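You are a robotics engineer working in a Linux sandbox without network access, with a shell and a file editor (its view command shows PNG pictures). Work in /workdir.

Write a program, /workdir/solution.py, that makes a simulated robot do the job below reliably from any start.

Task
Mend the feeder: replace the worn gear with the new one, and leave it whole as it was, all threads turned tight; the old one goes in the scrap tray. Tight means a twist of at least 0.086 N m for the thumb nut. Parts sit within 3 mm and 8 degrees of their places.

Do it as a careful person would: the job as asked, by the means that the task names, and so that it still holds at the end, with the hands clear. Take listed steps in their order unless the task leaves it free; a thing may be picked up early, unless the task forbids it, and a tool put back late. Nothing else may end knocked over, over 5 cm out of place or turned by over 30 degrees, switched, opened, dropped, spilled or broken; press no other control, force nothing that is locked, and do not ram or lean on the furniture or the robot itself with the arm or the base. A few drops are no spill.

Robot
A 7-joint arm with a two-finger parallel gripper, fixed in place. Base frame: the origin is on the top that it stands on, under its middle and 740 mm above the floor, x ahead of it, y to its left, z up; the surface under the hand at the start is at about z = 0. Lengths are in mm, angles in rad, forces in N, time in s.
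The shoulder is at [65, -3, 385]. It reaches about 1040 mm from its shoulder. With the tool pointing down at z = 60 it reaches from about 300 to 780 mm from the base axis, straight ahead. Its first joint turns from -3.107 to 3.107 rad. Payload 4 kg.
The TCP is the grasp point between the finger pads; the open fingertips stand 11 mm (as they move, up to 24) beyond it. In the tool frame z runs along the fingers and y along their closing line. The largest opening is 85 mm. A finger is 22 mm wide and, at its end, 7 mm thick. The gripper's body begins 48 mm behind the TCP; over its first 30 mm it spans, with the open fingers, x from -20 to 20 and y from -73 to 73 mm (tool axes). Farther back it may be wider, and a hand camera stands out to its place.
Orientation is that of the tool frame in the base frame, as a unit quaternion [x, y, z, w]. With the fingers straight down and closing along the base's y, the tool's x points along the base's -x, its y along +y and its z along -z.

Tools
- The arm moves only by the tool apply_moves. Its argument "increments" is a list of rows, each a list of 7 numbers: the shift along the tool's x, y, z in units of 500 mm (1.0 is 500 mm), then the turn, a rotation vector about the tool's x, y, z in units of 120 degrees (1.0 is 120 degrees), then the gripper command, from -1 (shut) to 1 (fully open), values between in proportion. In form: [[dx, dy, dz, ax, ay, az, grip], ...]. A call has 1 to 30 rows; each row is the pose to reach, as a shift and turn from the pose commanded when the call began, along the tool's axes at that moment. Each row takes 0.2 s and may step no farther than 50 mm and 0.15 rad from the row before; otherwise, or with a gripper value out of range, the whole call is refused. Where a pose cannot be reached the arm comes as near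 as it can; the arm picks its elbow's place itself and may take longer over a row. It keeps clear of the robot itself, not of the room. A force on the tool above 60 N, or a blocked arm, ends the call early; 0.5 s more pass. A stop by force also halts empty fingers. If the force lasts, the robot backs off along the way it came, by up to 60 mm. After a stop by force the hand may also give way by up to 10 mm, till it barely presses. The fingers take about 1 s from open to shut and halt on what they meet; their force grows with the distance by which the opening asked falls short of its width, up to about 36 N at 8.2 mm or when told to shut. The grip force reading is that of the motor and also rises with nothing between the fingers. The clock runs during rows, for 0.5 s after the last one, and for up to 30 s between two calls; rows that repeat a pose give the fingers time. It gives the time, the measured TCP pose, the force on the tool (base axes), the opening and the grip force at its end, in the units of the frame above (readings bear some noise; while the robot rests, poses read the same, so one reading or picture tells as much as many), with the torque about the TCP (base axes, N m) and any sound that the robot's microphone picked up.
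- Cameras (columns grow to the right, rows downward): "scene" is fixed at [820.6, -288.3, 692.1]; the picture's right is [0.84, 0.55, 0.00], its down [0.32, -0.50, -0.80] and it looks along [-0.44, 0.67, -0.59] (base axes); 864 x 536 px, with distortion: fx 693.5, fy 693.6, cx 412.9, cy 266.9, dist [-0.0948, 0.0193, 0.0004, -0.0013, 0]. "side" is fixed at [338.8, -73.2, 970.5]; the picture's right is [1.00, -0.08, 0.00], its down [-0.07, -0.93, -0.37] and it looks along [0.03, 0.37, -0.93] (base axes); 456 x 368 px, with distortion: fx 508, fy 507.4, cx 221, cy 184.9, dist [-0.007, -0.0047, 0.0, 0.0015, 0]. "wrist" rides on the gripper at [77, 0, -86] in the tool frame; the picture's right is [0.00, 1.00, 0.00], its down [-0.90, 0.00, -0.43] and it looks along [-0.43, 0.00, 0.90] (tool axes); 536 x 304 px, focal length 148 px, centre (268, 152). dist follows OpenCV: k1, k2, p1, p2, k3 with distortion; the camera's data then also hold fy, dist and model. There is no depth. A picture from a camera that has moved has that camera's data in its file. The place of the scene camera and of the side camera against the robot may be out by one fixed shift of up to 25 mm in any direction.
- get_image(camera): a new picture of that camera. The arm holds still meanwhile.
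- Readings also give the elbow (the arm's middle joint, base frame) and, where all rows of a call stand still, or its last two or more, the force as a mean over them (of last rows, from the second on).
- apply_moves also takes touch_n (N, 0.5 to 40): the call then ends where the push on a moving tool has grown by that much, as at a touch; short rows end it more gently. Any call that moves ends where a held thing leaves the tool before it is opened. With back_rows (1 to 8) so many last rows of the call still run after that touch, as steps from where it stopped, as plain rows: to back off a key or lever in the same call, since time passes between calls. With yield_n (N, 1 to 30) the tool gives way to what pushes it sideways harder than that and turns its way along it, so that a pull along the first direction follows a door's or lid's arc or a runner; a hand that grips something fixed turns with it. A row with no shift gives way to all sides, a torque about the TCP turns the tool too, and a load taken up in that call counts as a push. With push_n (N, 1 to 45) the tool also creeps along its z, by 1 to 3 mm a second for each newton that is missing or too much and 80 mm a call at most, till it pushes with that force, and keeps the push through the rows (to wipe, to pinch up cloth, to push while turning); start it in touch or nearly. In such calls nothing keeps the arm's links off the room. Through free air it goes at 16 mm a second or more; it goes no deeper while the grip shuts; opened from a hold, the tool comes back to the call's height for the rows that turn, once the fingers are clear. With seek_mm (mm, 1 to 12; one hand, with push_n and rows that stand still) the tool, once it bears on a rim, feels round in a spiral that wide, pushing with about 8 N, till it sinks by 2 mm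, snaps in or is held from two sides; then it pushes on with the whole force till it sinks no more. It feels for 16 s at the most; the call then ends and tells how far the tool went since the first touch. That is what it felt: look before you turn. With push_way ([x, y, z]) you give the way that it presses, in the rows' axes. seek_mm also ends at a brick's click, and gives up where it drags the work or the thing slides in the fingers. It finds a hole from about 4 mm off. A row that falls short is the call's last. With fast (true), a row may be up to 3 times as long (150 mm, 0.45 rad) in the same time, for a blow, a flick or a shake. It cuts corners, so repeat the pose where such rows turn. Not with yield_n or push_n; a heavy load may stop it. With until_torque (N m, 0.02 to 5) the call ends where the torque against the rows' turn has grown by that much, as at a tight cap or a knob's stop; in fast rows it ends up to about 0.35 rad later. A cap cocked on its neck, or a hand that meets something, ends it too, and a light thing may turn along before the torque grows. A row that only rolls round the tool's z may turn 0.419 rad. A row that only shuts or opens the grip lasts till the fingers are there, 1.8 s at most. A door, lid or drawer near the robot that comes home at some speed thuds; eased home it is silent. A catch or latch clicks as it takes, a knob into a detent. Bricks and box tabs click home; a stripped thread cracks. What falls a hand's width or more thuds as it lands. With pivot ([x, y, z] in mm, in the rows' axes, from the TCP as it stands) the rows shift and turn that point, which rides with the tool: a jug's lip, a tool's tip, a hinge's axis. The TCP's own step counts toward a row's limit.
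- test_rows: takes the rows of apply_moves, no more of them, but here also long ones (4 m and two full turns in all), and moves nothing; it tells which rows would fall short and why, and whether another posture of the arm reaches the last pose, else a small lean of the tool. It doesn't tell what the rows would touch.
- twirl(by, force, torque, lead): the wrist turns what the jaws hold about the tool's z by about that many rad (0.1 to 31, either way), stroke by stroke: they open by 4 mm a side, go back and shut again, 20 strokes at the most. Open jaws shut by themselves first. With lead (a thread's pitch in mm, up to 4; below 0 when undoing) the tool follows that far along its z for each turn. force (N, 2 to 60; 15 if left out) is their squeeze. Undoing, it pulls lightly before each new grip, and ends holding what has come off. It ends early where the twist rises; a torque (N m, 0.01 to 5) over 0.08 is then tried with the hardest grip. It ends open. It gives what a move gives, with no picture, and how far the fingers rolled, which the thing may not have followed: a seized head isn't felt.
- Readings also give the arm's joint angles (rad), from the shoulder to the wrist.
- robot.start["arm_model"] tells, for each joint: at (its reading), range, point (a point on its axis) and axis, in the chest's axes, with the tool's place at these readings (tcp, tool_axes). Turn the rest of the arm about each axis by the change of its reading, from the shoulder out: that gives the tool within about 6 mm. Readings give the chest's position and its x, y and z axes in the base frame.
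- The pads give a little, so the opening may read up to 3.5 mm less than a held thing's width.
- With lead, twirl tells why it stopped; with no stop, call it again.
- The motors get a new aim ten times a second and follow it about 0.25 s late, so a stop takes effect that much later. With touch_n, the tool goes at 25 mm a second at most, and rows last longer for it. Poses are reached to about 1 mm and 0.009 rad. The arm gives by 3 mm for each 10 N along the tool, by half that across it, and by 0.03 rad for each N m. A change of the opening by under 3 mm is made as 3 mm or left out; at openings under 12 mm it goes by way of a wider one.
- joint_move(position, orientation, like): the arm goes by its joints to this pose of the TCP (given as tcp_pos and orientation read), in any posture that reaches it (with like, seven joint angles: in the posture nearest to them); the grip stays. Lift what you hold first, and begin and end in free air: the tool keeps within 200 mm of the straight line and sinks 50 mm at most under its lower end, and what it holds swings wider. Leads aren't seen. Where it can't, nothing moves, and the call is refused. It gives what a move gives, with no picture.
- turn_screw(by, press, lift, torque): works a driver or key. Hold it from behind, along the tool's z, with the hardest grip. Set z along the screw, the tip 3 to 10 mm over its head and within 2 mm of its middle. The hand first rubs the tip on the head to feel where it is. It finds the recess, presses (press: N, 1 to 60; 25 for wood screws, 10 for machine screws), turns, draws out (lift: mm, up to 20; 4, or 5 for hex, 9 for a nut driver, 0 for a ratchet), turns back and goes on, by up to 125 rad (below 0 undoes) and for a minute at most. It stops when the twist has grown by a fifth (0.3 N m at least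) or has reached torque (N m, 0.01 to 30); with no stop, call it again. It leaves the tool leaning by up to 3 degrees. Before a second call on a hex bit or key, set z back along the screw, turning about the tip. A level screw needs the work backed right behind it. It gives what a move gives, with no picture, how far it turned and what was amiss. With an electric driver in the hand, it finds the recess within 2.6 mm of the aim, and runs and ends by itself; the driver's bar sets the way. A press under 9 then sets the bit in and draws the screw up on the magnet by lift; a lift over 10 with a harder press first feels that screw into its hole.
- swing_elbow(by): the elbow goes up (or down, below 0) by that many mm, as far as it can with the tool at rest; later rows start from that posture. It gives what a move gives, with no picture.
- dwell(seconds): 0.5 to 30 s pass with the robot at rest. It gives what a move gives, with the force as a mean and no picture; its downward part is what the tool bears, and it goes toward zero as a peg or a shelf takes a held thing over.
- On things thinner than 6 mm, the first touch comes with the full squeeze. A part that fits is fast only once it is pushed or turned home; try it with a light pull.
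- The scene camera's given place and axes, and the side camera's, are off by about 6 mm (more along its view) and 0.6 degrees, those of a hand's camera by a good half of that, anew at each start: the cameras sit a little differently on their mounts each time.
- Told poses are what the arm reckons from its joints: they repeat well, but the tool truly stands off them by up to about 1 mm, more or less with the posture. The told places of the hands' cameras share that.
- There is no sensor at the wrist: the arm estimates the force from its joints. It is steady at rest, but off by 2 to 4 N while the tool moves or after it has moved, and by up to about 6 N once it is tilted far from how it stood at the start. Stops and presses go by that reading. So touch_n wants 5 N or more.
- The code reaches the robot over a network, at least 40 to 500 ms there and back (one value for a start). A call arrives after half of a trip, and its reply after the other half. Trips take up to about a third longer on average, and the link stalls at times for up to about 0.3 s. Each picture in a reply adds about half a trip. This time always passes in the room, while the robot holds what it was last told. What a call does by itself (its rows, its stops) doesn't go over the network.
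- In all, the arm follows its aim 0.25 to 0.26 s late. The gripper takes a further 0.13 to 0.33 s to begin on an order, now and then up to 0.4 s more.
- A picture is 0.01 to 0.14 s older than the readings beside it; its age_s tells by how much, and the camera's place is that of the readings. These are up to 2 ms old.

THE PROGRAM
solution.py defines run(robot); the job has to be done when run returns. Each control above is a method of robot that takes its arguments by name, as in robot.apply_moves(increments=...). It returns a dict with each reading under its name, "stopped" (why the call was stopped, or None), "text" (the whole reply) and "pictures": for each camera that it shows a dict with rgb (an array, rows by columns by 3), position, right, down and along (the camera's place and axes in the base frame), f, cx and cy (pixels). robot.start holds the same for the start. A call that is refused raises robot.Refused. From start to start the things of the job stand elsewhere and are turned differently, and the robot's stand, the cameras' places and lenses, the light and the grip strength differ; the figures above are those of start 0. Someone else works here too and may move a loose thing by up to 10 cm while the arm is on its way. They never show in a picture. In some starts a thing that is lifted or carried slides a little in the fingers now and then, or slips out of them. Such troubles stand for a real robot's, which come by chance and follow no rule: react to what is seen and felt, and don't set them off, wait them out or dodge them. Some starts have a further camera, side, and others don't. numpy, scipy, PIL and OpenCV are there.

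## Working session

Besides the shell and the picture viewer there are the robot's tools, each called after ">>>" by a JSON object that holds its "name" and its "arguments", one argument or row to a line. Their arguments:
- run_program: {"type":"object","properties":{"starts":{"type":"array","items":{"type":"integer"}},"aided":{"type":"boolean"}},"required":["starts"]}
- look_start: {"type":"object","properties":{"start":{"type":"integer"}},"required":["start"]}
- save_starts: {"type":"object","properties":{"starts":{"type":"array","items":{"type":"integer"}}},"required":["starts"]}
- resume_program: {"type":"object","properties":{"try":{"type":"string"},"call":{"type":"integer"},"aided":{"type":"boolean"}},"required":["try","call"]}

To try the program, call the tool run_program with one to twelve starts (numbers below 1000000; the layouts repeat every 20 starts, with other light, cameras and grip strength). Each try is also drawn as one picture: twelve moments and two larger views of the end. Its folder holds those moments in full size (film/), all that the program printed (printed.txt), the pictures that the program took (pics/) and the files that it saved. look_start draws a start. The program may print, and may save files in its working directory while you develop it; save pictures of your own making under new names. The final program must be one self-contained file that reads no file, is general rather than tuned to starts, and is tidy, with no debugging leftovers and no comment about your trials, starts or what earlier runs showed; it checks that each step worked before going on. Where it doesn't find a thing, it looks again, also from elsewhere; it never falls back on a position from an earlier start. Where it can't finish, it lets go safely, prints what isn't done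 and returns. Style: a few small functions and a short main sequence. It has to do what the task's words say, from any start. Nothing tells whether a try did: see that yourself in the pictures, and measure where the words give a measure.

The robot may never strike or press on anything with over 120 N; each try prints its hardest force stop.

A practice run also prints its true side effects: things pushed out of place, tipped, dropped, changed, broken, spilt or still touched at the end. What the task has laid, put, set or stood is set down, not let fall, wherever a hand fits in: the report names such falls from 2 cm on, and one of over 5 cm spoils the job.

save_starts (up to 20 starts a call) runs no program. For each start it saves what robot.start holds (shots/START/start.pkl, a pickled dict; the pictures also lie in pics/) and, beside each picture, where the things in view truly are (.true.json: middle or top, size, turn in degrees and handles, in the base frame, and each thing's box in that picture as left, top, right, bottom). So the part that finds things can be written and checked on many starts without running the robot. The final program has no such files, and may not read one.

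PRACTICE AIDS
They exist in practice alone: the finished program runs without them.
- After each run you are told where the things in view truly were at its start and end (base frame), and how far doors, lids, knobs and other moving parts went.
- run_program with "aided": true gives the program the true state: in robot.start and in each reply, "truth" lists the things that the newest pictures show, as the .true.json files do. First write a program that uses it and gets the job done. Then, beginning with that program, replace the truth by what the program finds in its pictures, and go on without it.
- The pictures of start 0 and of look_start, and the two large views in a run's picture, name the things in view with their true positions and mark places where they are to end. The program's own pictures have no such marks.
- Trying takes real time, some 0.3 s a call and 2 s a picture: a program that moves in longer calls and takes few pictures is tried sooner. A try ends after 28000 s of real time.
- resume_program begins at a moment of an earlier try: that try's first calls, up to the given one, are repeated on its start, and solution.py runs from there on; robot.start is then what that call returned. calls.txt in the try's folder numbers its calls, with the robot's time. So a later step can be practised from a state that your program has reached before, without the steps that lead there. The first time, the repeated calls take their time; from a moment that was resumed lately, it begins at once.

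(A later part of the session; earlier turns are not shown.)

```bash
cd /workdir && wc -l dev/main.py && sed -n 1,420p dev/main.py
```

```text
997 dev/main.py
"""Mend the filament feeder: nuts and fan off, worn gear to the scrap tray, new gear on, fan and nuts back.

Lengths are in mm and angles in rad, in the base frame. The hand's yaw is the way from the TCP to its camera.
"""
from dataclasses import dataclass

import cv2
import numpy as np
from scipy import ndimage
from scipy.optimize import least_squares
from scipy.spatial.transform import Rotation as Rot

# The feeder, about its motor shaft.
PLATE = np.array([60.5, 42.3])
PLATE_RIM, PLATE_TOP, GEAR_SEAT, FAN_SEAT, NUT_SEAT = 4.0, 8.0, 51.0, 70.0, 91.0
STUDS = (np.array([15.5, 15.5]), np.array([-15.5, -15.5]))
TRAY_FLOOR = 4.0

# The hand.
CAMERA_OUT, CAMERA_UP, FINGERTIPS = 77.0, 86.0, 24.0
WRIST_RANGE = 2.4
LOW_Z, CARRY_Z, SURVEY_Z, CLEAR_Z = 80.0, 150.0, 300.0, 400.0
TOUCH = 6.0
TWIST, PITCH, THREAD, COLLAR = 0.18, 0.7, 4.7, 4.5
PINCH, LEANS = (-4.0, 0.0, 21.5), np.radians([-12, 58])
UPRIGHT, LYING, UPSIDE_DOWN = 0.0, np.pi / 2, np.pi
MARK = 0.35


class Failed(Exception):
    """The job cannot go on."""


class Retry(Exception):
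    """A step has to begin again."""


def note(*a):
    pass


# ---------------------------------------------------------------- colours, as log ratios against the bench's wood

def tints(image):
    red, green, blue = np.moveaxis(np.log(np.maximum(image, 0.02)), -1, 0)
    return red - green, green - blue, green


def wood(warm, yellow, light):
    return (abs(warm - 0.02) < 0.13) & (abs(yellow - 0.03) < 0.22) & (light > -1.1)


def blue(warm, yellow, light):
    return (warm < -0.4) & (yellow < -0.6)


def red(warm, yellow, light):
    return warm > 0.6


def brass(warm, yellow, light):
    return np.minimum(yellow, yellow - warm) > 0.16 + 0.4 * np.clip(light + 0.35, 0, 0.3)


def grey(warm, yellow, light):
    return (abs(warm + 0.24) < 0.14) & (abs(yellow + 0.42) < 0.2) & (light > -1.2)


def black(warm, yellow, light):
    return (light < -1.1) & (abs(warm + 0.1) < 0.35) & (abs(yellow + 0.25) < 0.4)


def ground(*shades):
    return wood(*shades) | blue(*shades) | red(*shades)


def foreign(*shades):
    return ~ground(*shades)


@dataclass(eq=False)
class Part:
    name: str
    width: float
    height: float
    hold: float                 # height of the TCP over its foot when it is gripped upright
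    opening: float              # of the fingers at its seat
    way_in: float               # how far it slides down its shaft or studs
    mark: tuple                 # round mark on its top: radius, radius of the face round it, +1 light or -1 dark
    solids: tuple               # from the foot up: radius, lower end, upper end, colour
    square: bool = False
    threaded: bool = False
    seated: bool = True
    mishaps: int = 0
    seat: np.ndarray = None
    place: np.ndarray = None    # the point under its middle on what it rests on
    tilt: float = UPRIGHT
    yaw: float = 0.0            # the way of an edge or, when it lies, from its foot to its top
    turn: float = 0.0           # in the hand: its yaw against the hand's
    offset: float = 0.0         # in the hand: how far its middle stands out towards the camera

    def middle_height(self, tilt):
        return (self.width if tilt == LYING else self.height) / 2

    def stand_off(self):
        """A lying part may have rolled against a wall, so the fingers take it this far off its middle."""
        return 6.5 * (self.tilt == LYING)

    def grip_height(self):
        return self.hold if self.tilt == UPRIGHT else max(25.5, self.middle_height(self.tilt) + 18)


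def feeder_parts():
    """The new gear, the worn gear, the fan and the two thumb nuts."""
    return (Part("new gear", 11.7, 15, 31.3, 17.5, 12.5, (2.5, 5.2, -1), ((5.5, 0, 15, brass),), seated=False),
            Part("worn gear", 11.5, 15, 31.8, 17.5, 12.5, None,
                 ((5.5, 0, 4.5, black), (5.5, 4.5, 10.5, foreign), (5.5, 10.5, 15, black))),
            Part("fan", 40, 21, 26.0, 58, 30.5, (7.3, 11, 1), ((20, 0, 11, grey), (20, 11, 21, black)), square=True),
            *(Part(f"{which} nut", 17, 14, 28.5, 29, 4.8, (2.2, 6.5, -1), ((4.5, 0, COLLAR, grey), (8.5, COLLAR, 14, grey)),
                   threaded=True) for which in ("first", "second")))


# ---------------------------------------------------------------- geometry

def heading(angle):
    return np.array([np.cos(angle), np.sin(angle)])


def azimuth(point):
    return np.arctan2(point[1], point[0])


def nearest(angle, to, period=2 * np.pi):
    return angle + period * np.round((to - angle) / period)


def turned(points, angle):
    return np.asarray(points) @ np.array([heading(angle), heading(angle + np.pi / 2)])


def at(xy, z):
    return np.array([xy[0], xy[1], z], float)


def pointing_down(yaw, lean=0.0):
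    """The hand's orientation; with a lean above 0 its fingertips swing out to the camera's side."""
    return Rot.from_euler("yxz", [lean, np.pi, yaw])


def grid(centre, half, step):
    ticks = np.arange(-round(half / step), round(half / step) + 1) * step
    return np.dstack(np.meshgrid(centre[0] + ticks, centre[1] + ticks))


def grown(mask, cells):
    return ndimage.distance_transform_edt(~mask) <= cells if mask.any() else mask


def blobs(mask):
    labels, count = ndimage.label(mask, np.ones((3, 3)))
    return [labels == k for k in range(1, count + 1)]


# ---------------------------------------------------------------- pictures

class View:
    """A picture with its camera; its colours are divided by that of the wood."""

    def __init__(self, picture, mount=np.zeros(6)):
        self.picture = picture
        self.centre = np.array([picture["cx"], picture["cy"]]) - 0.5
        self.focal = np.array([picture["f"], picture.get("fy", picture["f"])])
        self.remount(mount)
        image = picture["rgb"].astype(np.float32) + 8
        warm, yellow, light = tints(image)
        bench = (warm > 0.08) & (warm < 0.55) & (yellow > 0.22) & (light > 4.0)
        self.image = image / np.median(image[bench] if bench.any() else image.reshape(-1, 3), axis=0)

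    def remount(self, mount):
        told = Rot.from_matrix(np.column_stack([self.picture[k] for k in ("right", "down", "along")]))
        self.position = self.picture["position"] + told.apply(mount[:3])
        self.axes = (told * Rot.from_rotvec(mount[3:])).as_matrix()

    def pixels(self, points):
        local = (points - self.position) @ self.axes
        flat = np.clip(local[..., :2] / np.maximum(local[..., 2:], 1e-3), -3, 3)
        k1, k2 = self.picture.get("dist", (0, 0))[:2]
        r2 = np.minimum((flat ** 2).sum(-1, keepdims=True), 1)
        return flat * (1 + k1 * r2 + k2 * r2 ** 2) * self.focal + self.centre

    def hits(self, pixels, z):
        rays = np.insert((pixels - self.centre) / self.focal, 2, 1, axis=-1) @ self.axes.T
        return self.position[:2] + rays[..., :2] * (z - self.position[2]) / rays[..., 2:]

    def plan(self, xy, z, without_hand=False):
        """The colours seen at the points xy of the level z; NaN where they are out of sight."""
        pixels = self.pixels(np.insert(xy, 2, z, axis=-1)).astype(np.float32)
        colours = cv2.remap(self.image, pixels, None, cv2.INTER_CUBIC, borderValue=[np.nan] * 3)
        if without_hand:
            across, below = np.moveaxis((pixels - self.centre) / self.focal, -1, 0)
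            colours[below > 0.7 * np.maximum(abs(across) - 0.47, 0) - 0.03] = np.nan
        return colours


def find_mark(view, part, guess, z, reach):
    """The middle of the round mark on a part's top at the level z, and the mark's contrast."""
    inner, outer, sign = part.mark
    step = 0.2
    radii = np.linalg.norm(grid((0, 0), outer + 1, step), axis=2)
    disc = np.clip(inner - radii + 0.5, 0, 1)
    ring = np.clip(np.minimum(radii - inner, outer - radii) + 0.5, 0, 1)
    xy = grid(guess, reach + outer + 1, step)
    shade = np.nan_to_num(view.plan(xy, z)[..., 1])
    shade = np.log(np.maximum(shade, 0.05)) if sign < 0 else shade
    score = sign * cv2.filter2D(shade, -1, disc / disc.sum() - ring / ring.sum())
    score[np.linalg.norm(xy - guess[:2], axis=2) > reach] = -9
    peak = np.unravel_index(score.argmax(), score.shape)
    weights = np.maximum(score - score[peak] + 0.06 * abs(score[peak]), 0) * (np.linalg.norm(xy - xy[peak], axis=2) < 2)
    return np.tensordot(weights, xy) / max(weights.sum(), 1e-9), score[peak]


def covers(view, part, foot):
    """Whether the part's colour fills the outer ring of its top when it stands at foot."""
    xy = grid(foot, part.width / 2, 0.5)
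    radii = np.linalg.norm(xy - foot[:2], axis=2)
    ring = (radii > 0.28 * part.width) & (radii < part.width / 2 - 0.8)
    share = part.solids[-1][3](*tints(view.plan(xy, foot[2] + part.height)))[ring].mean()
    note('covers', part.name, share)
    return share > 0.4


def silhouette_match(view, shades, bodies, foot, half, step):
    """How well the bodies' silhouettes cover their colours, for each shift of them in the plan; and their area.
    Only their upper sides must show the colour, since polished walls mirror the bench."""
    free, match = np.ones(grid(foot, half, step).shape[:2], np.float32), 0
    for corners, colour in sorted(bodies, key=lambda body: np.linalg.norm(body[0].mean(0) - view.position)):
        likeness = np.float32(np.maximum(colour(*shades), 0.6 * foreign(*shades)) - 0.5)
        outline = np.int32(16 * (view.hits(view.pixels(corners), foot[2]) - foot[:2] + half) / step)
        for points, least in ((outline[corners[:, 2] > corners[:, 2].mean() - 2], -0.5), (outline, -0.1)):
            stencil = free * cv2.fillConvexPoly(np.zeros_like(free), cv2.convexHull(points), 1, shift=4)
            match += cv2.matchTemplate(np.maximum(likeness, least), stencil, cv2.TM_CCORR)
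            free -= stencil
    return match * step ** 2, (1 - free).sum() * step ** 2


def fit_pose(view, part, foot, tilt):
    """The best fit near foot of the part's silhouette at this tilt: match, match per area (up to 0.5), place and yaw."""
    step, half, reach = 0.5, round(part.width) + 12, 8
    sides = 4 if part.square else 16
    rim = heading((np.arange(sides) + 0.5) * 2 * np.pi / sides).T / np.cos(np.pi / sides)
    solids = [([at(radius * corner, z - part.height / 2) for corner in rim for z in ends], colour)
              for radius, *ends, colour in part.solids]
    shades, fits = tints(view.plan(grid(foot, half + reach, step), foot[2])), []
    for yaw in np.radians(range(0, 360, 10) if tilt == LYING else range(0, 90, 3) if part.square else [0]):
        turn, middle = Rot.from_euler("yz", [tilt, yaw]), foot + [0, 0, part.middle_height(tilt)]
        bodies = [(middle + turn.apply(corners), colour) for corners, colour in solids]
        match, area = silhouette_match(view, shades, bodies, foot, half, step)
        fits.append((match.max(), match.max() / area, at(grid(foot, reach, step).reshape(-1, 2)[match.argmax()], foot[2]), yaw))
    return max(fits, key=lambda fit: fit[0])


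def see_pose(view, part, foot):
    """Place, tilt and yaw of the part near foot in a view from right above, or None if it is not there."""
    fits = {tilt: fit_pose(view, part, foot, tilt) for tilt in (UPRIGHT, LYING, UPSIDE_DOWN)[:2 + part.square]}
    contrast = find_mark(view, part, fits[UPRIGHT][2], foot[2] + part.height, 4)[1] if part.mark else MARK
    scores = {tilt: fit[0] / part.width ** 2 + 0.4 * (contrast - MARK) * (tilt == UPRIGHT) for tilt, fit in fits.items()}
    tilt = max(scores, key=scores.get)
    _, quality, place, yaw = fits[tilt]
    note('pose', part.name, [round(float(100 * s)) for s in scores.values()], quality, place, tilt, yaw, contrast)
    found = quality > 0.1 and contrast > MARK / 3 if tilt == UPRIGHT or not part.mark else quality > 0.22
    return (place, tilt, yaw) if found else None


def find_plates(view, centre, half):
    """Blue patches about as large as the feeder's plate: (share of wood round it, middle, size, yaw), best first."""
    xy = grid(centre, half, 3.0)
    colours = view.plan(xy, PLATE_RIM)
    is_wood, found = wood(*tints(colours)), []
    for patch in blobs(ndimage.binary_closing(blue(*tints(colours)), iterations=2)):
        if 2500 < 9 * patch.sum() < 20000:
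            middle, size, angle = cv2.minAreaRect(xy[patch].astype(np.float32))
            share = is_wood[grown(patch, 9) & ~grown(patch, 3)].mean()
            if share > 0.3 and 250 < np.linalg.norm(middle) < 850 and max(size) < 220:
                yaw = np.radians(angle + 90 * (size[0] < size[1]))
                found.append((share, np.array(middle), np.sort(size)[::-1], yaw))
    return sorted(found, key=lambda plate: -plate[0])


def plate_edges(view, centre, yaw):
    """Pixels on the plate's outline where it borders on wood, with the outward normal of each in the plate's axes."""
    across = np.arange(-7, 7.01, 0.25)
    pixels, normals = [], []
    for normal in np.array([(1, 0), (-1, 0), (0, 1), (0, -1)]):
        along = normal[::-1] * (PLATE - 12)
        stations = normal * PLATE + np.outer(np.linspace(-1, 1, 12), along)
        xy = centre + turned(stations[:, None] + across[:, None] * normal, yaw)
        for line, colours in zip(xy, view.plan(xy, PLATE_RIM)):
            if wood(*tints(colours[-8:])).all() and blue(*tints(colours[:8])).all():
                blueness = colours[:, 2] - colours[:, 0]
                inside, outside = blueness[:8].mean(), blueness[-8:].mean()
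                share = np.clip(((blueness - outside) / (inside - outside) - 0.2) / 0.6, 0, 1).mean()
                pixels.append(view.pixels(at(line[0] + share * (line[-1] - line[0]), PLATE_RIM)))
                normals.append(normal)
    return np.reshape(pixels, (-1, 2)), np.reshape(normals, (-1, 2))


def fit_feeder(views, fan, centre, yaw):
    """Fits the camera's mount and the feeder's pose to the fan's hub and the plate's outline in all views."""
    prior = np.array([4, 4, 7, 0.006, 0.006, 0.006, 50, 50, 1, 0.6, 0.6])
    first = np.r_[np.zeros(6), centre, yaw, PLATE]

    def misfits(guess):
        parts = [(guess - first) / prior]
        for view, hub, (pixels, normals) in zip(views, hubs, edges):
            view.remount(guess[:6])
            outline = turned(view.hits(pixels, PLATE_RIM) - guess[6:8], -guess[8])
            parts += [(view.hits(hub, NUT_SEAT) - guess[6:8]) / 0.15,
                      ((outline * normals).sum(1) - abs(normals) @ guess[9:]) / 0.8]
        return np.concatenate(parts)

    best = first
    for reach in (12, 3, 3):
        hubs = [v.pixels(at(find_mark(v, fan, best[6:8], NUT_SEAT, reach)[0], NUT_SEAT)) for v in views]
        edges = [plate_edges(v, best[6:8], best[8]) for v in views]
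        best = least_squares(misfits, best, loss="soft_l1", x_scale=prior).x
    scatter = np.sqrt(np.mean(misfits(best) ** 2))
    note('fit', best, scatter, [len(e[0]) for e in edges], np.array([v.hits(h, NUT_SEAT) - best[6:8] for v, h in zip(views, hubs)]).ravel())
    return best[:6], best[6:8], best[8], scatter


# ---------------------------------------------------------------- the bench round the feeder

class Bench:
    """A plan of the bench from the newest pictures, how high things stand on it, and the parts of the job."""
    STEP = 3.0

    def __init__(self, centre, yaw, parts):
        self.centre, self.yaw, self.parts = centre, yaw, parts
        self.xy = grid(centre, 480, self.STEP)
        self.radius, self.reach = self.distance(centre), self.distance(np.zeros(2))
        self.plate = (abs(turned(self.xy - centre, -yaw)) < PLATE + 2).all(2)
        self.colours = np.full((*self.radius.shape, 3), np.nan, np.float32)
        self.walls = self.heights = None

    def distance(self, point):
        return np.linalg.norm(self.xy - point[:2], axis=2)

    def others(self, part):
        return [other for other in self.parts if other is not part and other.place is not None]

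    def add(self, view):
        colours = view.plan(self.xy, 0.0, without_hand=True)
        seen = np.isfinite(colours[..., 0])
        self.colours[seen] = colours[seen]

    def raise_walls(self):
        """Takes all that is wide and not wood (leaflet, robot's stand, floor) for walls that lean away from a straight foot."""
        shades = tints(self.colours)
        bare = wood(*shades)
        strange = ~bare & ~grown(red(*shades), 3) & ~grown(self.plate, 4)
        solid = ndimage.binary_fill_holes(strange) & ~bare | ndimage.binary_closing(strange, iterations=2)
        core = ndimage.distance_transform_edt(solid) > 12
        self.walls = grown(core, 15) & ~bare | grown(core, 11)
        slope = np.full(bare.shape, 275.0)
        for wall in blobs(self.walls & (self.radius < 380)):
            depths = (self.xy[wall] - self.centre) @ heading(np.radians(range(0, 360, 2)))
            fronts = depths.min(0)
            facing = ((depths < fronts + 9).sum(0) * (fronts > 0.6 * fronts.max()) + fronts / 100).argmax()
            slope[wall] = np.minimum(15 + 2.3 * (depths[:, facing] - fronts[facing]), 275)
        self.heights = np.maximum.reduce([slope * self.walls, PLATE_TOP * self.plate, 58 * (self.radius < 56) * self.plate,
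                                          106 * (self.radius < 32), 95 * (self.reach < 235)])

    def clutter(self):
        return ~wood(*tints(self.colours)) | (self.heights > 0)

    def trays(self):
        return ndimage.binary_fill_holes(red(*tints(self.colours))) & ~self.plate

    def foot(self, xy):
        """The point at xy on the bench, the plate or the tray's floor."""
        cell = self.distance(xy).argmin()
        return at(xy, PLATE_TOP if self.plate.flat[cell] else TRAY_FLOOR * self.trays().flat[cell])

    def safe_z(self, start, end):
        """The lowest TCP height at which the hand, turned any way, passes over all between two points."""
        way = end[:2] - start[:2]
        along = np.clip((self.xy - start[:2]) @ way / max(way @ way, 1e-6), 0, 1)
        off = np.linalg.norm(self.xy - start[:2] - along[..., None] * way, axis=2)
        return max(self.heights[off < reach].max(initial=0) + over for reach, over in ((45, 44), (85, -35), (112, -55)))

    def free_spot(self, part, roomy):
        """The nearest clear spot for the part; a roomy one also takes the hand laid back towards the robot."""
        taken = np.any([self.clutter()] + [self.distance(other.place) < 22 for other in self.others(part)], axis=0)
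        room, off_walls = (ndimage.distance_transform_edt(~mask) * self.STEP for mask in (taken, self.walls))
        cost = (self.radius + 8 * np.maximum(50 - room, 0) + 8 * np.maximum(130 - off_walls, 0)
                + 3 * np.maximum(125 - self.radius, 0) + 5 * np.maximum(abs(self.reach - 540) - 140, 0)
                + 600 * np.maximum(abs(azimuth(self.xy.T).T) - 1.4, 0))
        if roomy:
            cost += 5 * np.maximum(580 - self.reach, 0) + 8 * np.maximum(165 - self.radius, 0)
            for back, wide in ((0, 75), (70, 85), (130, 65), (190, 40)):
                cells = (self.xy * (1 - back / np.maximum(self.reach, 1))[..., None] - self.xy[0, 0]) / self.STEP
                cost += 15 * np.maximum(wide - ndimage.map_coordinates(room, [cells[..., 1], cells[..., 0]], order=1), 0)
        note('spot', roomy, self.xy[np.unravel_index(cost.argmin(), cost.shape)], cost.min())
        return at(self.xy[np.unravel_index(cost.argmin(), cost.shape)], 0)

    def best_yaw(self, tcp, part, opening, yaws, now):
        """Of the given yaws, that which leaves the hand most room at tcp."""
        distance, rims = self.distance(tcp), self.trays() & grown(~self.trays(), 2)
        loose = self.clutter() & ~grown(self.plate, 2) & ~self.trays() & (distance > 0.75 * part.width + 8)
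        heights = np.maximum(self.heights, 25 * (loose | rims))
        near = (heights > PLATE_TOP) & (distance < 160)
        points, tops = self.xy[near] - tcp[:2], heights[near] - tcp[2]
        # Fingers, knuckles, body, wrist and camera: middle and half length along the yaw, half width, lowest level.
        boxes = ((0, 11, opening / 2 + 9, -25), (0, 15, opening / 2 + 30, 10), (0, 20, opening / 2 + 35, 48),
                 (-10, 45, 40, 72), (65, 35, 45, 68))

        def cost(yaw):
            x, y = (turned(points, -yaw) - [part.stand_off(), 0]).T
            gaps = [np.max([abs(x - middle) - long, abs(y) - wide, low - tops], axis=0) for middle, long, wide, low in boxes]
            return np.exp(-np.array(gaps) / 5).sum() / 20 + 0.02 * abs(yaw - now) + 0.01 * (yaw - azimuth(tcp)) ** 2
```

```bash
cd /workdir && cat dev/build.sh && cat dev/wrap.py && cat dev/show.sh && cat dev/ed.py && ls runs | tail -30
```

```text
#!/bin/bash
# build.sh [N P] : dev solution with optional artificial drops
cd /workdir; cat dev/main.py $EXTRA dev/wrap.py | sed "s/^DROP_N, DROP_P = .*/DROP_N, DROP_P = ${1:-0}, ${2:-0.0}/" > solution.py; python3 -m pyflakes dev/main.py 2>/dev/null; python3 -c "import ast;ast.parse(open('solution.py').read())"


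# ======================= development wrapper =======================
import pickle, traceback
DROP_N, DROP_P = 0, 0.0
np.set_printoptions(precision=2, suppress=True, linewidth=250)
_LOG = open('log.txt', 'w')
def note(*a):
    print('      #', *[np.round(x, 3) if isinstance(x, (float, np.floating)) else x for x in a], file=_LOG, flush=True)
class _Proxy:
    def __init__(s, r): s.r = r; s.start = r.start; s.Refused = r.Refused; s.n = 0; s.k = 0; s.last = r.start; s.drops = 0; s.rng = np.random.default_rng()
    def __getattr__(s, name):
        fn = getattr(s.r, name)
        def call(**kw):
            import sys
            f = sys._getframe(1); chain = []
            while f and f.f_code.co_name not in ('_run', 'run'):
                chain.append(f.f_code.co_name); f = f.f_back
            who = '<'.join([c for c in chain if c not in ('rows', 'go', 'look', '<lambda>', 'attempt', 'rise', 'move')][:3])
            drop = False
            if name == 'apply_moves' and s.drops < DROP_N and kw['increments'][0][6] == -1 and s.last['grip_width'] < 45 and s.last['grip_width'] > 8 and s.last['finger_force'] > 20 and len(kw) == 1 and len(kw['increments']) > 1 and 'settle' not in chain and 'tumble' not in chain and s.rng.random() < DROP_P:
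                rows = kw['increments']; k = s.rng.integers(len(rows)); drop = True; s.drops += 1
                for r in rows[k:]: r[6] = (s.last['grip_width'] + 7) / 42.5 - 1
                print('      # DROP row', k, 'of', len(rows), who, file=_LOG, flush=True)
            try:
                rep = fn(**kw)
                if drop:
                    fn(increments=[[0] * 6 + [kw['increments'][-1][6]]] * 3); rep = fn(increments=[[0] * 6 + [-1]]); s.n += 2
            except Exception as e:
                print(name, who, 'REFUSED', e, file=_LOG, flush=True); raise
            s.n += 1
            if name == 'get_image':
                s.k += 1
                pic = rep['pictures'][kw['camera']]
                pickle.dump(dict(pic=pic, truth=rep.get('truth'), who=who, state={k: v for k, v in s.last.items() if k not in ('pictures', 'truth', 'text')}), open(f'v{s.k:03d}.pkl', 'wb'))
                T = [(x['name'].split()[0][:4], *[int(v) for v in x['centre']], int(x['yaw']), int(x['tilt'])) for x in rep.get('truth') or [] if 'centre' in x and x['name'] != 'leaflet']
                print(f'{s.n:3d} v{s.k:03d}', who, *T, file=_LOG, flush=True)
                return rep
            s.last = rep
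            R = Rot.from_quat(rep['orientation']).as_matrix()
            opts = {k: (np.round(v, 2).tolist() if not isinstance(v, (str, bool)) else v) for k, v in kw.items() if k not in ('increments', 'position', 'orientation', 'like')}
            extra = {k: v for k, v in rep.items() if k in ('fingers rolled', 'strokes', 'the tool went since the first touch') or 'sound' in k or 'heard' in k}
            J = rep['joint angles']
            print(f"{s.n:3d} {name[:5]}{len(kw.get('increments', []))} {who} t{rep['clock']:.0f} p{rep['tcp_pos']} y{np.degrees(np.arctan2(R[1,0],R[0,0])):.1f} tl{np.degrees(R[:2,2]).round(1)} F{rep['contact_force']} Tz{rep['wrist_torque'][2]} w{rep['grip_width']}/{rep['finger_force']:.0f} j3 {J[2]:.1f} j7 {J[6]:.1f}", opts or '', extra or '', ('STOP ' + str(rep['stopped'])[:150]) if rep['stopped'] else '', file=_LOG, flush=True)
            known = {'stopped','text','clock','tcp_pos','orientation','contact_force','wrist_torque','grip_width','finger_force','joint angles','elbow',"joints allow a turn about the tool's z of",'chest position','chest axes',"truth","pictures","mean force",'fingers rolled','strokes','the tool went since the first touch','stops so far'}
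            more = {k: v for k, v in rep.items() if k not in known and not k.startswith('stopped')}
            if more: print('      MORE', str(more)[:300], file=_LOG, flush=True)
            return rep
        return call
_read = Arm.read
def _read2(self, reply, aim=None):
    _read(self, reply, aim)
    if aim and not self.stopped:
        print('ERR', *(self.pos - aim[0]).round(2), *(aim[1].inv() * self.turn).as_rotvec(degrees=True).round(2), file=open('err.txt', 'a'))
Arm.read = _read2
_run = run
def run(robot):
    try:
        _run(_Proxy(robot))
    except Exception:
        traceback.print_exc(file=_LOG); print(traceback.format_exc()[-100:])
        p = _Proxy(robot); p.k = 900; p.get_image(camera='wrist'); p.get_image(camera='scene')
    _LOG.flush()
#!/bin/bash
# show.sh run [regex] : compact log
sed -E 's/np.float64//g; s/, /,/g; s/; the commanded pose is now the measured one//; s/apply//; s/ +/ /g' runs/$1/log.txt | grep -E "${2:-.}" | cut -c1-${3:-260}
s=open('/workdir/dev/main.py').read()
def sub(a,b):
    global s
    assert s.count(a)==1,(s.count(a),a)
    s=s.replace(a,b)
def between(a,b,new):
    global s
    assert s.count(a)==1,(s.count(a),a)
    i=s.index(a); j=s.index(b,i+1) if b else len(s)
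    s=s[:i]+new+s[j:]
def save(): open('/workdir/dev/main.py','w').write(s)
026_start9
027_start9
028_start2
029_start20
029_start21
029_start24
029_start25
029_start27
029_start31
029_start34
029_start35
029_start36
029_start38
030_start20
030_start22
030_start23
030_start29
030_start31
030_start32
030_start33
030_start34
030_start35
030_start37
031_start40
031_start43
032_start41
032_start42
032_start46
032_start49
032_start51
```

```bash
cd /workdir && sed -n 420,720p dev/main.py
```

```text
            return np.exp(-np.array(gaps) / 5).sum() / 20 + 0.02 * abs(yaw - now) + 0.01 * (yaw - azimuth(tcp)) ** 2

        return min(yaws, key=cost)

    def sightings(self, part, largest):
        """Middles of free-standing patches with the part's colours and about its size, but for its twin's."""
        shades, area = tints(self.colours), max(part.width, part.height) ** 2 / self.STEP ** 2
        mask = (part.solids[0][3](*shades) | part.solids[-1][3](*shades)) & ~self.walls & (self.radius > 34)
        if part.square:
            mask = ndimage.binary_fill_holes(ndimage.binary_closing(mask))
        thick = ndimage.distance_transform_edt(mask) * self.STEP > min(part.width, part.height) / 2 - 3
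        bare, twins = ground(*shades), [other.place for other in self.others(part) if other.solids == part.solids]
        middles = [self.xy[patch].mean(0) for patch in blobs(mask) if 0.06 * area < patch.sum() < largest * area
                   and thick[patch].any() and bare[grown(patch, 3) & ~grown(patch, 1)].mean() > 0.4]
        return [xy for xy in middles if all(np.linalg.norm(xy - twin[:2]) > 10 for twin in twins)]

    def tray(self):
        """The middle of the red tray nearest to the feeder, or None."""
        trays = [self.xy[patch].mean(0) for patch in blobs(self.trays()) if 7000 < patch.sum() * self.STEP ** 2 < 20000]
        return min(trays, key=lambda xy: np.linalg.norm(xy - self.centre), default=None)


# ---------------------------------------------------------------- the arm

class Arm:
    """Moves in the base frame; keeps track of the pose that a call's rows start from and of the part in the hand."""

    def __init__(self, robot):
        self.robot = robot
        self.opening, self.load, self.span = 85.0, None, 0.0
        self.mount = np.zeros(6)
        self.base = np.array(robot.start["arm_model"]["point"][0][:2])
        self.read(robot.start)

    def read(self, reply, aim=None):
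        self.reply = reply
        self.pos, self.turn = np.array(reply["tcp_pos"], float), Rot.from_quat(reply["orientation"])
        self.width, self.stopped = reply["grip_width"], reply.get("stopped")
        self.yaw = nearest(azimuth(self.turn.apply([0, 1, 0])) + np.pi / 2, azimuth(self.pos) + reply["joint angles"][6])
        self.lean = np.arcsin(self.turn.apply([0, 0, 1])[:2] @ heading(self.yaw))
        self.aim = self.pos, self.turn
        if aim and not self.stopped:
            shift, twist = self.pos - aim[0], (aim[1].inv() * self.turn).as_rotvec()
            if np.linalg.norm(shift) < 2.5 and np.linalg.norm(twist) < 0.025:
                self.aim = aim[0] + 0.3 * shift, aim[1] * Rot.from_rotvec(0.3 * twist)

    def check_load(self, play=5.0):
        if self.load and self.reply["finger_force"] < 15:
            self.read(self.robot.dwell(seconds=1.0))
        if self.load and abs(self.width - self.span) > play:
            lost, self.load = self.load, None
            lost.place, lost.yaw = at(self.pos, 0), self.yaw + lost.turn
            raise Retry(f"the {lost.name} is not in the fingers")

    def rows(self, poses, **options):
        pos, turn = self.aim
        rows = [[*turn.inv().apply(p - pos) / 500, *(turn.inv() * t).as_rotvec(degrees=True) / 120, self.opening / 42.5 - 1]
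                for p, t in poses]
        reply = self.robot.apply_moves(increments=np.array(rows).tolist(), **options)
        self.read(reply, None if "push_n" in options else poses[-1])
        self.check_load()

    def go(self, pos, yaw=None, lean=0.0, step=40.0, **options):
        """Straight to pos; tells whether the hand got there."""
        start = np.r_[self.aim[0], self.yaw, self.lean]
        way = np.r_[pos, self.yaw if yaw is None else yaw, lean] - start
        count = int(max(np.linalg.norm(way[:3]) / (min(step, 25) if self.load else step), np.linalg.norm(way[3:]) / 0.12)) + 1
        poses = [(pose[:3], pointing_down(*pose[3:])) for pose in start + np.outer(np.arange(1, count + 1) / count, way)]
        for first in range(0, count, 24):
            self.rows(poses[first:first + 24], **options)
            goal, turn = poses[first:first + 24][-1]
            if self.stopped or np.linalg.norm(self.pos - goal) > 3 or (turn.inv() * self.turn).magnitude() > 0.05:
                return False
        return True

    def rise(self, by, step=8.0):
        return self.go(self.aim[0] + [0, 0, by], lean=self.lean, step=step)

    def take(self, part, endwise=False):
        self.opening, self.load, self.span = 0.0, part, part.height if endwise else part.width
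        self.rows([self.aim])
        self.check_load(play=2.3 if part.mark else 4.5)

    def let_go(self, opening, rise):
        self.opening, self.load = min(opening, 85.0), None
        self.rows([self.aim])
        if rise:
            self.rise(rise)

    def press(self, force, **options):
        self.rows([self.aim] * 4, push_n=force, **options)

    def twirl(self, **options):
        """Tells how far the fingers rolled."""
        self.load = None
        self.read(self.robot.twirl(**options))
        self.opening = self.width if self.reply["finger_force"] < 10 else 0.0
        return abs(self.reply["fingers rolled"])

    def unwind(self):
        """Brings wrist and elbow back to the middle of their ranges."""
        self.go(self.aim[0], azimuth(self.pos))
        self.raise_elbow()

    def raise_elbow(self):
        """Undoes a drift of the elbow to the side, and a wrist that has flipped over."""
        if abs(self.reply["joint angles"][2]) > 0.5:
            self.read(self.robot.swing_elbow(by=300))
        if abs(self.reply["joint angles"][4]) > 2:
            self.go(at(self.pos, CLEAR_Z))
            self.swing_to(azimuth(self.pos[:2] - self.base), 420, CLEAR_Z)
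        self.check_load()

    def swing_to(self, bearing, reach, z):
        """By the joints to a pose with the elbow up and the wrist in the middle of its range."""
        lean = (reach - 350) / 450
        try:
            self.read(self.robot.joint_move(position=at(self.base + reach * heading(bearing), z).tolist(),
                                            orientation=pointing_down(bearing).as_quat().tolist(),
                                            like=[bearing, lean, 0, 1.6 - lean, 0, 1.5, 0]))
            return True
        except self.robot.Refused:
            return False

    def hoist(self, xy):
        """High over xy. Where the stand's post bars the way, the arm backs off it, folds up and turns inside it."""
        goal, reach = azimuth(xy - self.base), np.linalg.norm(xy - self.base)
        self.go(at(self.pos, CLEAR_Z))
        if self.swing_to(goal, reach, CLEAR_Z):
            return
        here = azimuth(self.pos[:2] - self.base)
        side = np.sign(here - goal)
        back, past = np.clip(here + 0.6 * side, -2.9, 2.9), goal - 0.6 * side
        self.go(at(self.base + 420 * heading(back), CLEAR_Z + 50), self.yaw + back - here)
        for pose in ((back, 400, 480), (back, 100, 560), (past, 100, 560), (past, 400, 480), (goal, reach, CLEAR_Z)):
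            arrived = self.swing_to(*pose)
            note(pose, arrived, self.reply['joint angles'], self.reply['elbow'])
        if not arrived:
            self.go(at(xy, CLEAR_Z), goal)
            self.raise_elbow()

    def look(self):
        return View(self.robot.get_image(camera="wrist")["pictures"]["wrist"], self.mount)


def in_range(yaws, xy):
    """Those of the yaws that the wrist can take over xy."""
    yaws = nearest(np.asarray(yaws, float), azimuth(xy))
    return yaws[abs(yaws - azimuth(xy)) < WRIST_RANGE]


def travel(arm, bench, pos, yaw):
    """Up, across at a safe height and down to pos."""
    z = max(bench.safe_z(arm.pos, pos), LOW_Z if np.linalg.norm(pos[:2] - arm.pos[:2]) > 30 else 0, min(pos[2], CARRY_Z))
    if arm.pos[2] < z - 3:
        arm.go(at(arm.aim[0], z))
    for _ in range(2):
        arm.raise_elbow()
        if arm.go(at(pos, max(z, pos[2], bench.safe_z(arm.pos, pos))), yaw):
            break
    else:
        raise Retry("the arm falls short")
    free_z = max(bench.safe_z(pos, pos), pos[2])
    if free_z < arm.pos[2] - 3:
        arm.go(at(pos, free_z), yaw, step=25)
    if pos[2] < free_z - 1 and not arm.go(pos, yaw, step=5, touch_n=2 * TOUCH):
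        raise Retry("the way down is blocked")


def look_down(arm, bench, xy, z, yaw):
    """A picture from right over xy."""
    tcp = xy - CAMERA_OUT * heading(yaw)
    travel(arm, bench, at(tcp, max(z, bench.safe_z(tcp, tcp))), yaw)
    view = arm.look()
    bench.add(view)
    return view


# ---------------------------------------------------------------- finding things

def find_feeder(arm):
    """Middle and yaw of the blue plate, seen from above."""
    seen = [plate for picture in arm.robot.start["pictures"].values() for plate in find_plates(View(picture), (0, 0), 900)]
    guesses = [plate[1] for plate in sorted(seen, key=lambda plate: -plate[0])]
    for guess in guesses + [500 * heading(angle) for angle in (0.5, -0.3, 1.2, -1.0)]:
        arm.hoist(guess)
        for _ in range(2):
            plates = [p for p in find_plates(arm.look(), guess, 450) if abs(p[2] - 2 * PLATE).max() < 18]
            if not plates:
                break
            _, guess, _, yaw = plates[0]
            if arm.pos[2] < CLEAR_Z - 20:
                return guess, yaw
            arm.go(at(guess - CAMERA_OUT * heading(arm.yaw), SURVEY_Z + 10))
    raise Failed("the feeder was not found")


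def measure_feeder(arm, fan, centre, yaw):
    """Looks at the feeder from all round: this gives its exact pose and the hand camera's true mount."""
    views = []
    for turn in azimuth(centre) + np.array([-2.1, 0, 2.1]):
        if not views:
            arm.go(at(centre, 220), turn)
        for back in (0, 65):
            arm.go(at(centre - back * heading(turn), 140), turn)
            views.append(arm.look())
    arm.mount, centre, yaw, scatter = fit_feeder(views, fan, centre, yaw)
    if scatter > 2:
        raise Failed("the feeder could not be measured")
    return centre, nearest(yaw, azimuth(centre), np.pi)


def survey(arm, bench):
    """Maps the bench from high over the feeder."""
    arm.go(at(arm.aim[0], max(arm.pos[2], 200)))
    for turn in sorted(azimuth(bench.centre) + np.array([-1.05, 0, 1.05]), key=lambda turn: turn * np.sign(azimuth(bench.centre) - arm.yaw)):
        arm.go(at(bench.centre - 55 * heading(turn), SURVEY_Z), turn)
        bench.add(arm.look())


def map_bench(arm, parts):
    """Finds and measures the feeder, gives the parts their seats and maps the bench."""
    bench = Bench(*measure_feeder(arm, parts[2], *find_feeder(arm)), parts)
    seats = [(np.zeros(2), z) for z in (GEAR_SEAT, GEAR_SEAT, FAN_SEAT)] + [(stud, NUT_SEAT) for stud in STUDS]
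    for part, (xy, z) in zip(parts, seats):
        part.seat = at(bench.centre + turned(xy, bench.yaw), z)
    survey(arm, bench)
    bench.raise_walls()
    return bench


def look_closely(arm, bench, xy, z):
    """A picture from right over xy, with the hand on the side where it can come lowest."""
    def cost(yaw):
        tcp = xy - CAMERA_OUT * heading(yaw)
        return max(bench.safe_z(tcp, tcp), z) / 40 + max(abs(np.linalg.norm(tcp - arm.base) - 515) - 165, 0) / 10 + abs(yaw - arm.yaw)

    return look_down(arm, bench, xy, z, min(in_range(arm.yaw + np.arange(12) * np.pi / 6, xy), key=cost))


def inspect(arm, bench, part, guess):
    """Looks closely at guess; True if the part is there, and then its pose is noted."""
    for _ in range(2):
        view = look_closely(arm, bench, guess, 110)
        near = [xy for xy in bench.sightings(part, 1.7) if np.linalg.norm(xy - guess) < 25]
        if not near:
            return False
        last, guess = guess, min(near, key=lambda xy: np.linalg.norm(xy - guess))
        if np.linalg.norm(guess - last) < 12:
            break
    pose = see_pose(view, part, bench.foot(guess))
    if pose:
        part.place, part.tilt, yaw = pose
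        part.yaw = yaw if part.tilt == LYING else nearest(yaw, part.yaw, np.pi / 2)
    return pose is not None


def looks_round(arm, bench, xy):
    """Yields before and after each of a series of looks at the bench: over xy, then from more and more sides."""
    yield
    look_closely(arm, bench, xy, 230)
    yield
    survey(arm, bench)
    yield
    for post in bench.centre + 170 * heading(np.arange(6) * np.pi / 3).T:
        if 330 < np.linalg.norm(post) < 740:
            look_closely(arm, bench, post, 230)
            yield


def locate(arm, bench, part):
    """Finds a loose part: first where it was last, then all over the bench."""
    def remoteness(xy):
        return np.linalg.norm(xy - last) + 100 * grown(bench.plate, 3).flat[bench.distance(xy).argmin()]

    last, tried = (part.seat if part.place is None else part.place)[:2], []
    if part.place is not None and inspect(arm, bench, part, last):
        return
    for count, _ in enumerate(looks_round(arm, bench, last)):
        guesses = [xy for xy in bench.sightings(part, 4) if 260 < np.linalg.norm(xy) < 830
                   and all(np.linalg.norm(xy - old) > 8 for old in tried)]
        for guess in sorted(guesses, key=remoteness)[:count + 1]:
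            if inspect(arm, bench, part, guess):
                return
            tried.append(guess)
    raise Retry(f"the {part.name} was not found")


def locate_tray(arm, bench):
    """The middle of the tray's floor, as seen just now from right over it."""
    for _ in looks_round(arm, bench, bench.centre):
        for _ in range(3):
            guess = bench.tray()
            if guess is None:
                break
            look_closely(arm, bench, guess, CARRY_Z)
            tray = bench.tray()
            if tray is not None and np.linalg.norm(tray - guess) < 12:
                return at(tray, TRAY_FLOOR)
    raise Failed("the scrap tray was not found")
```

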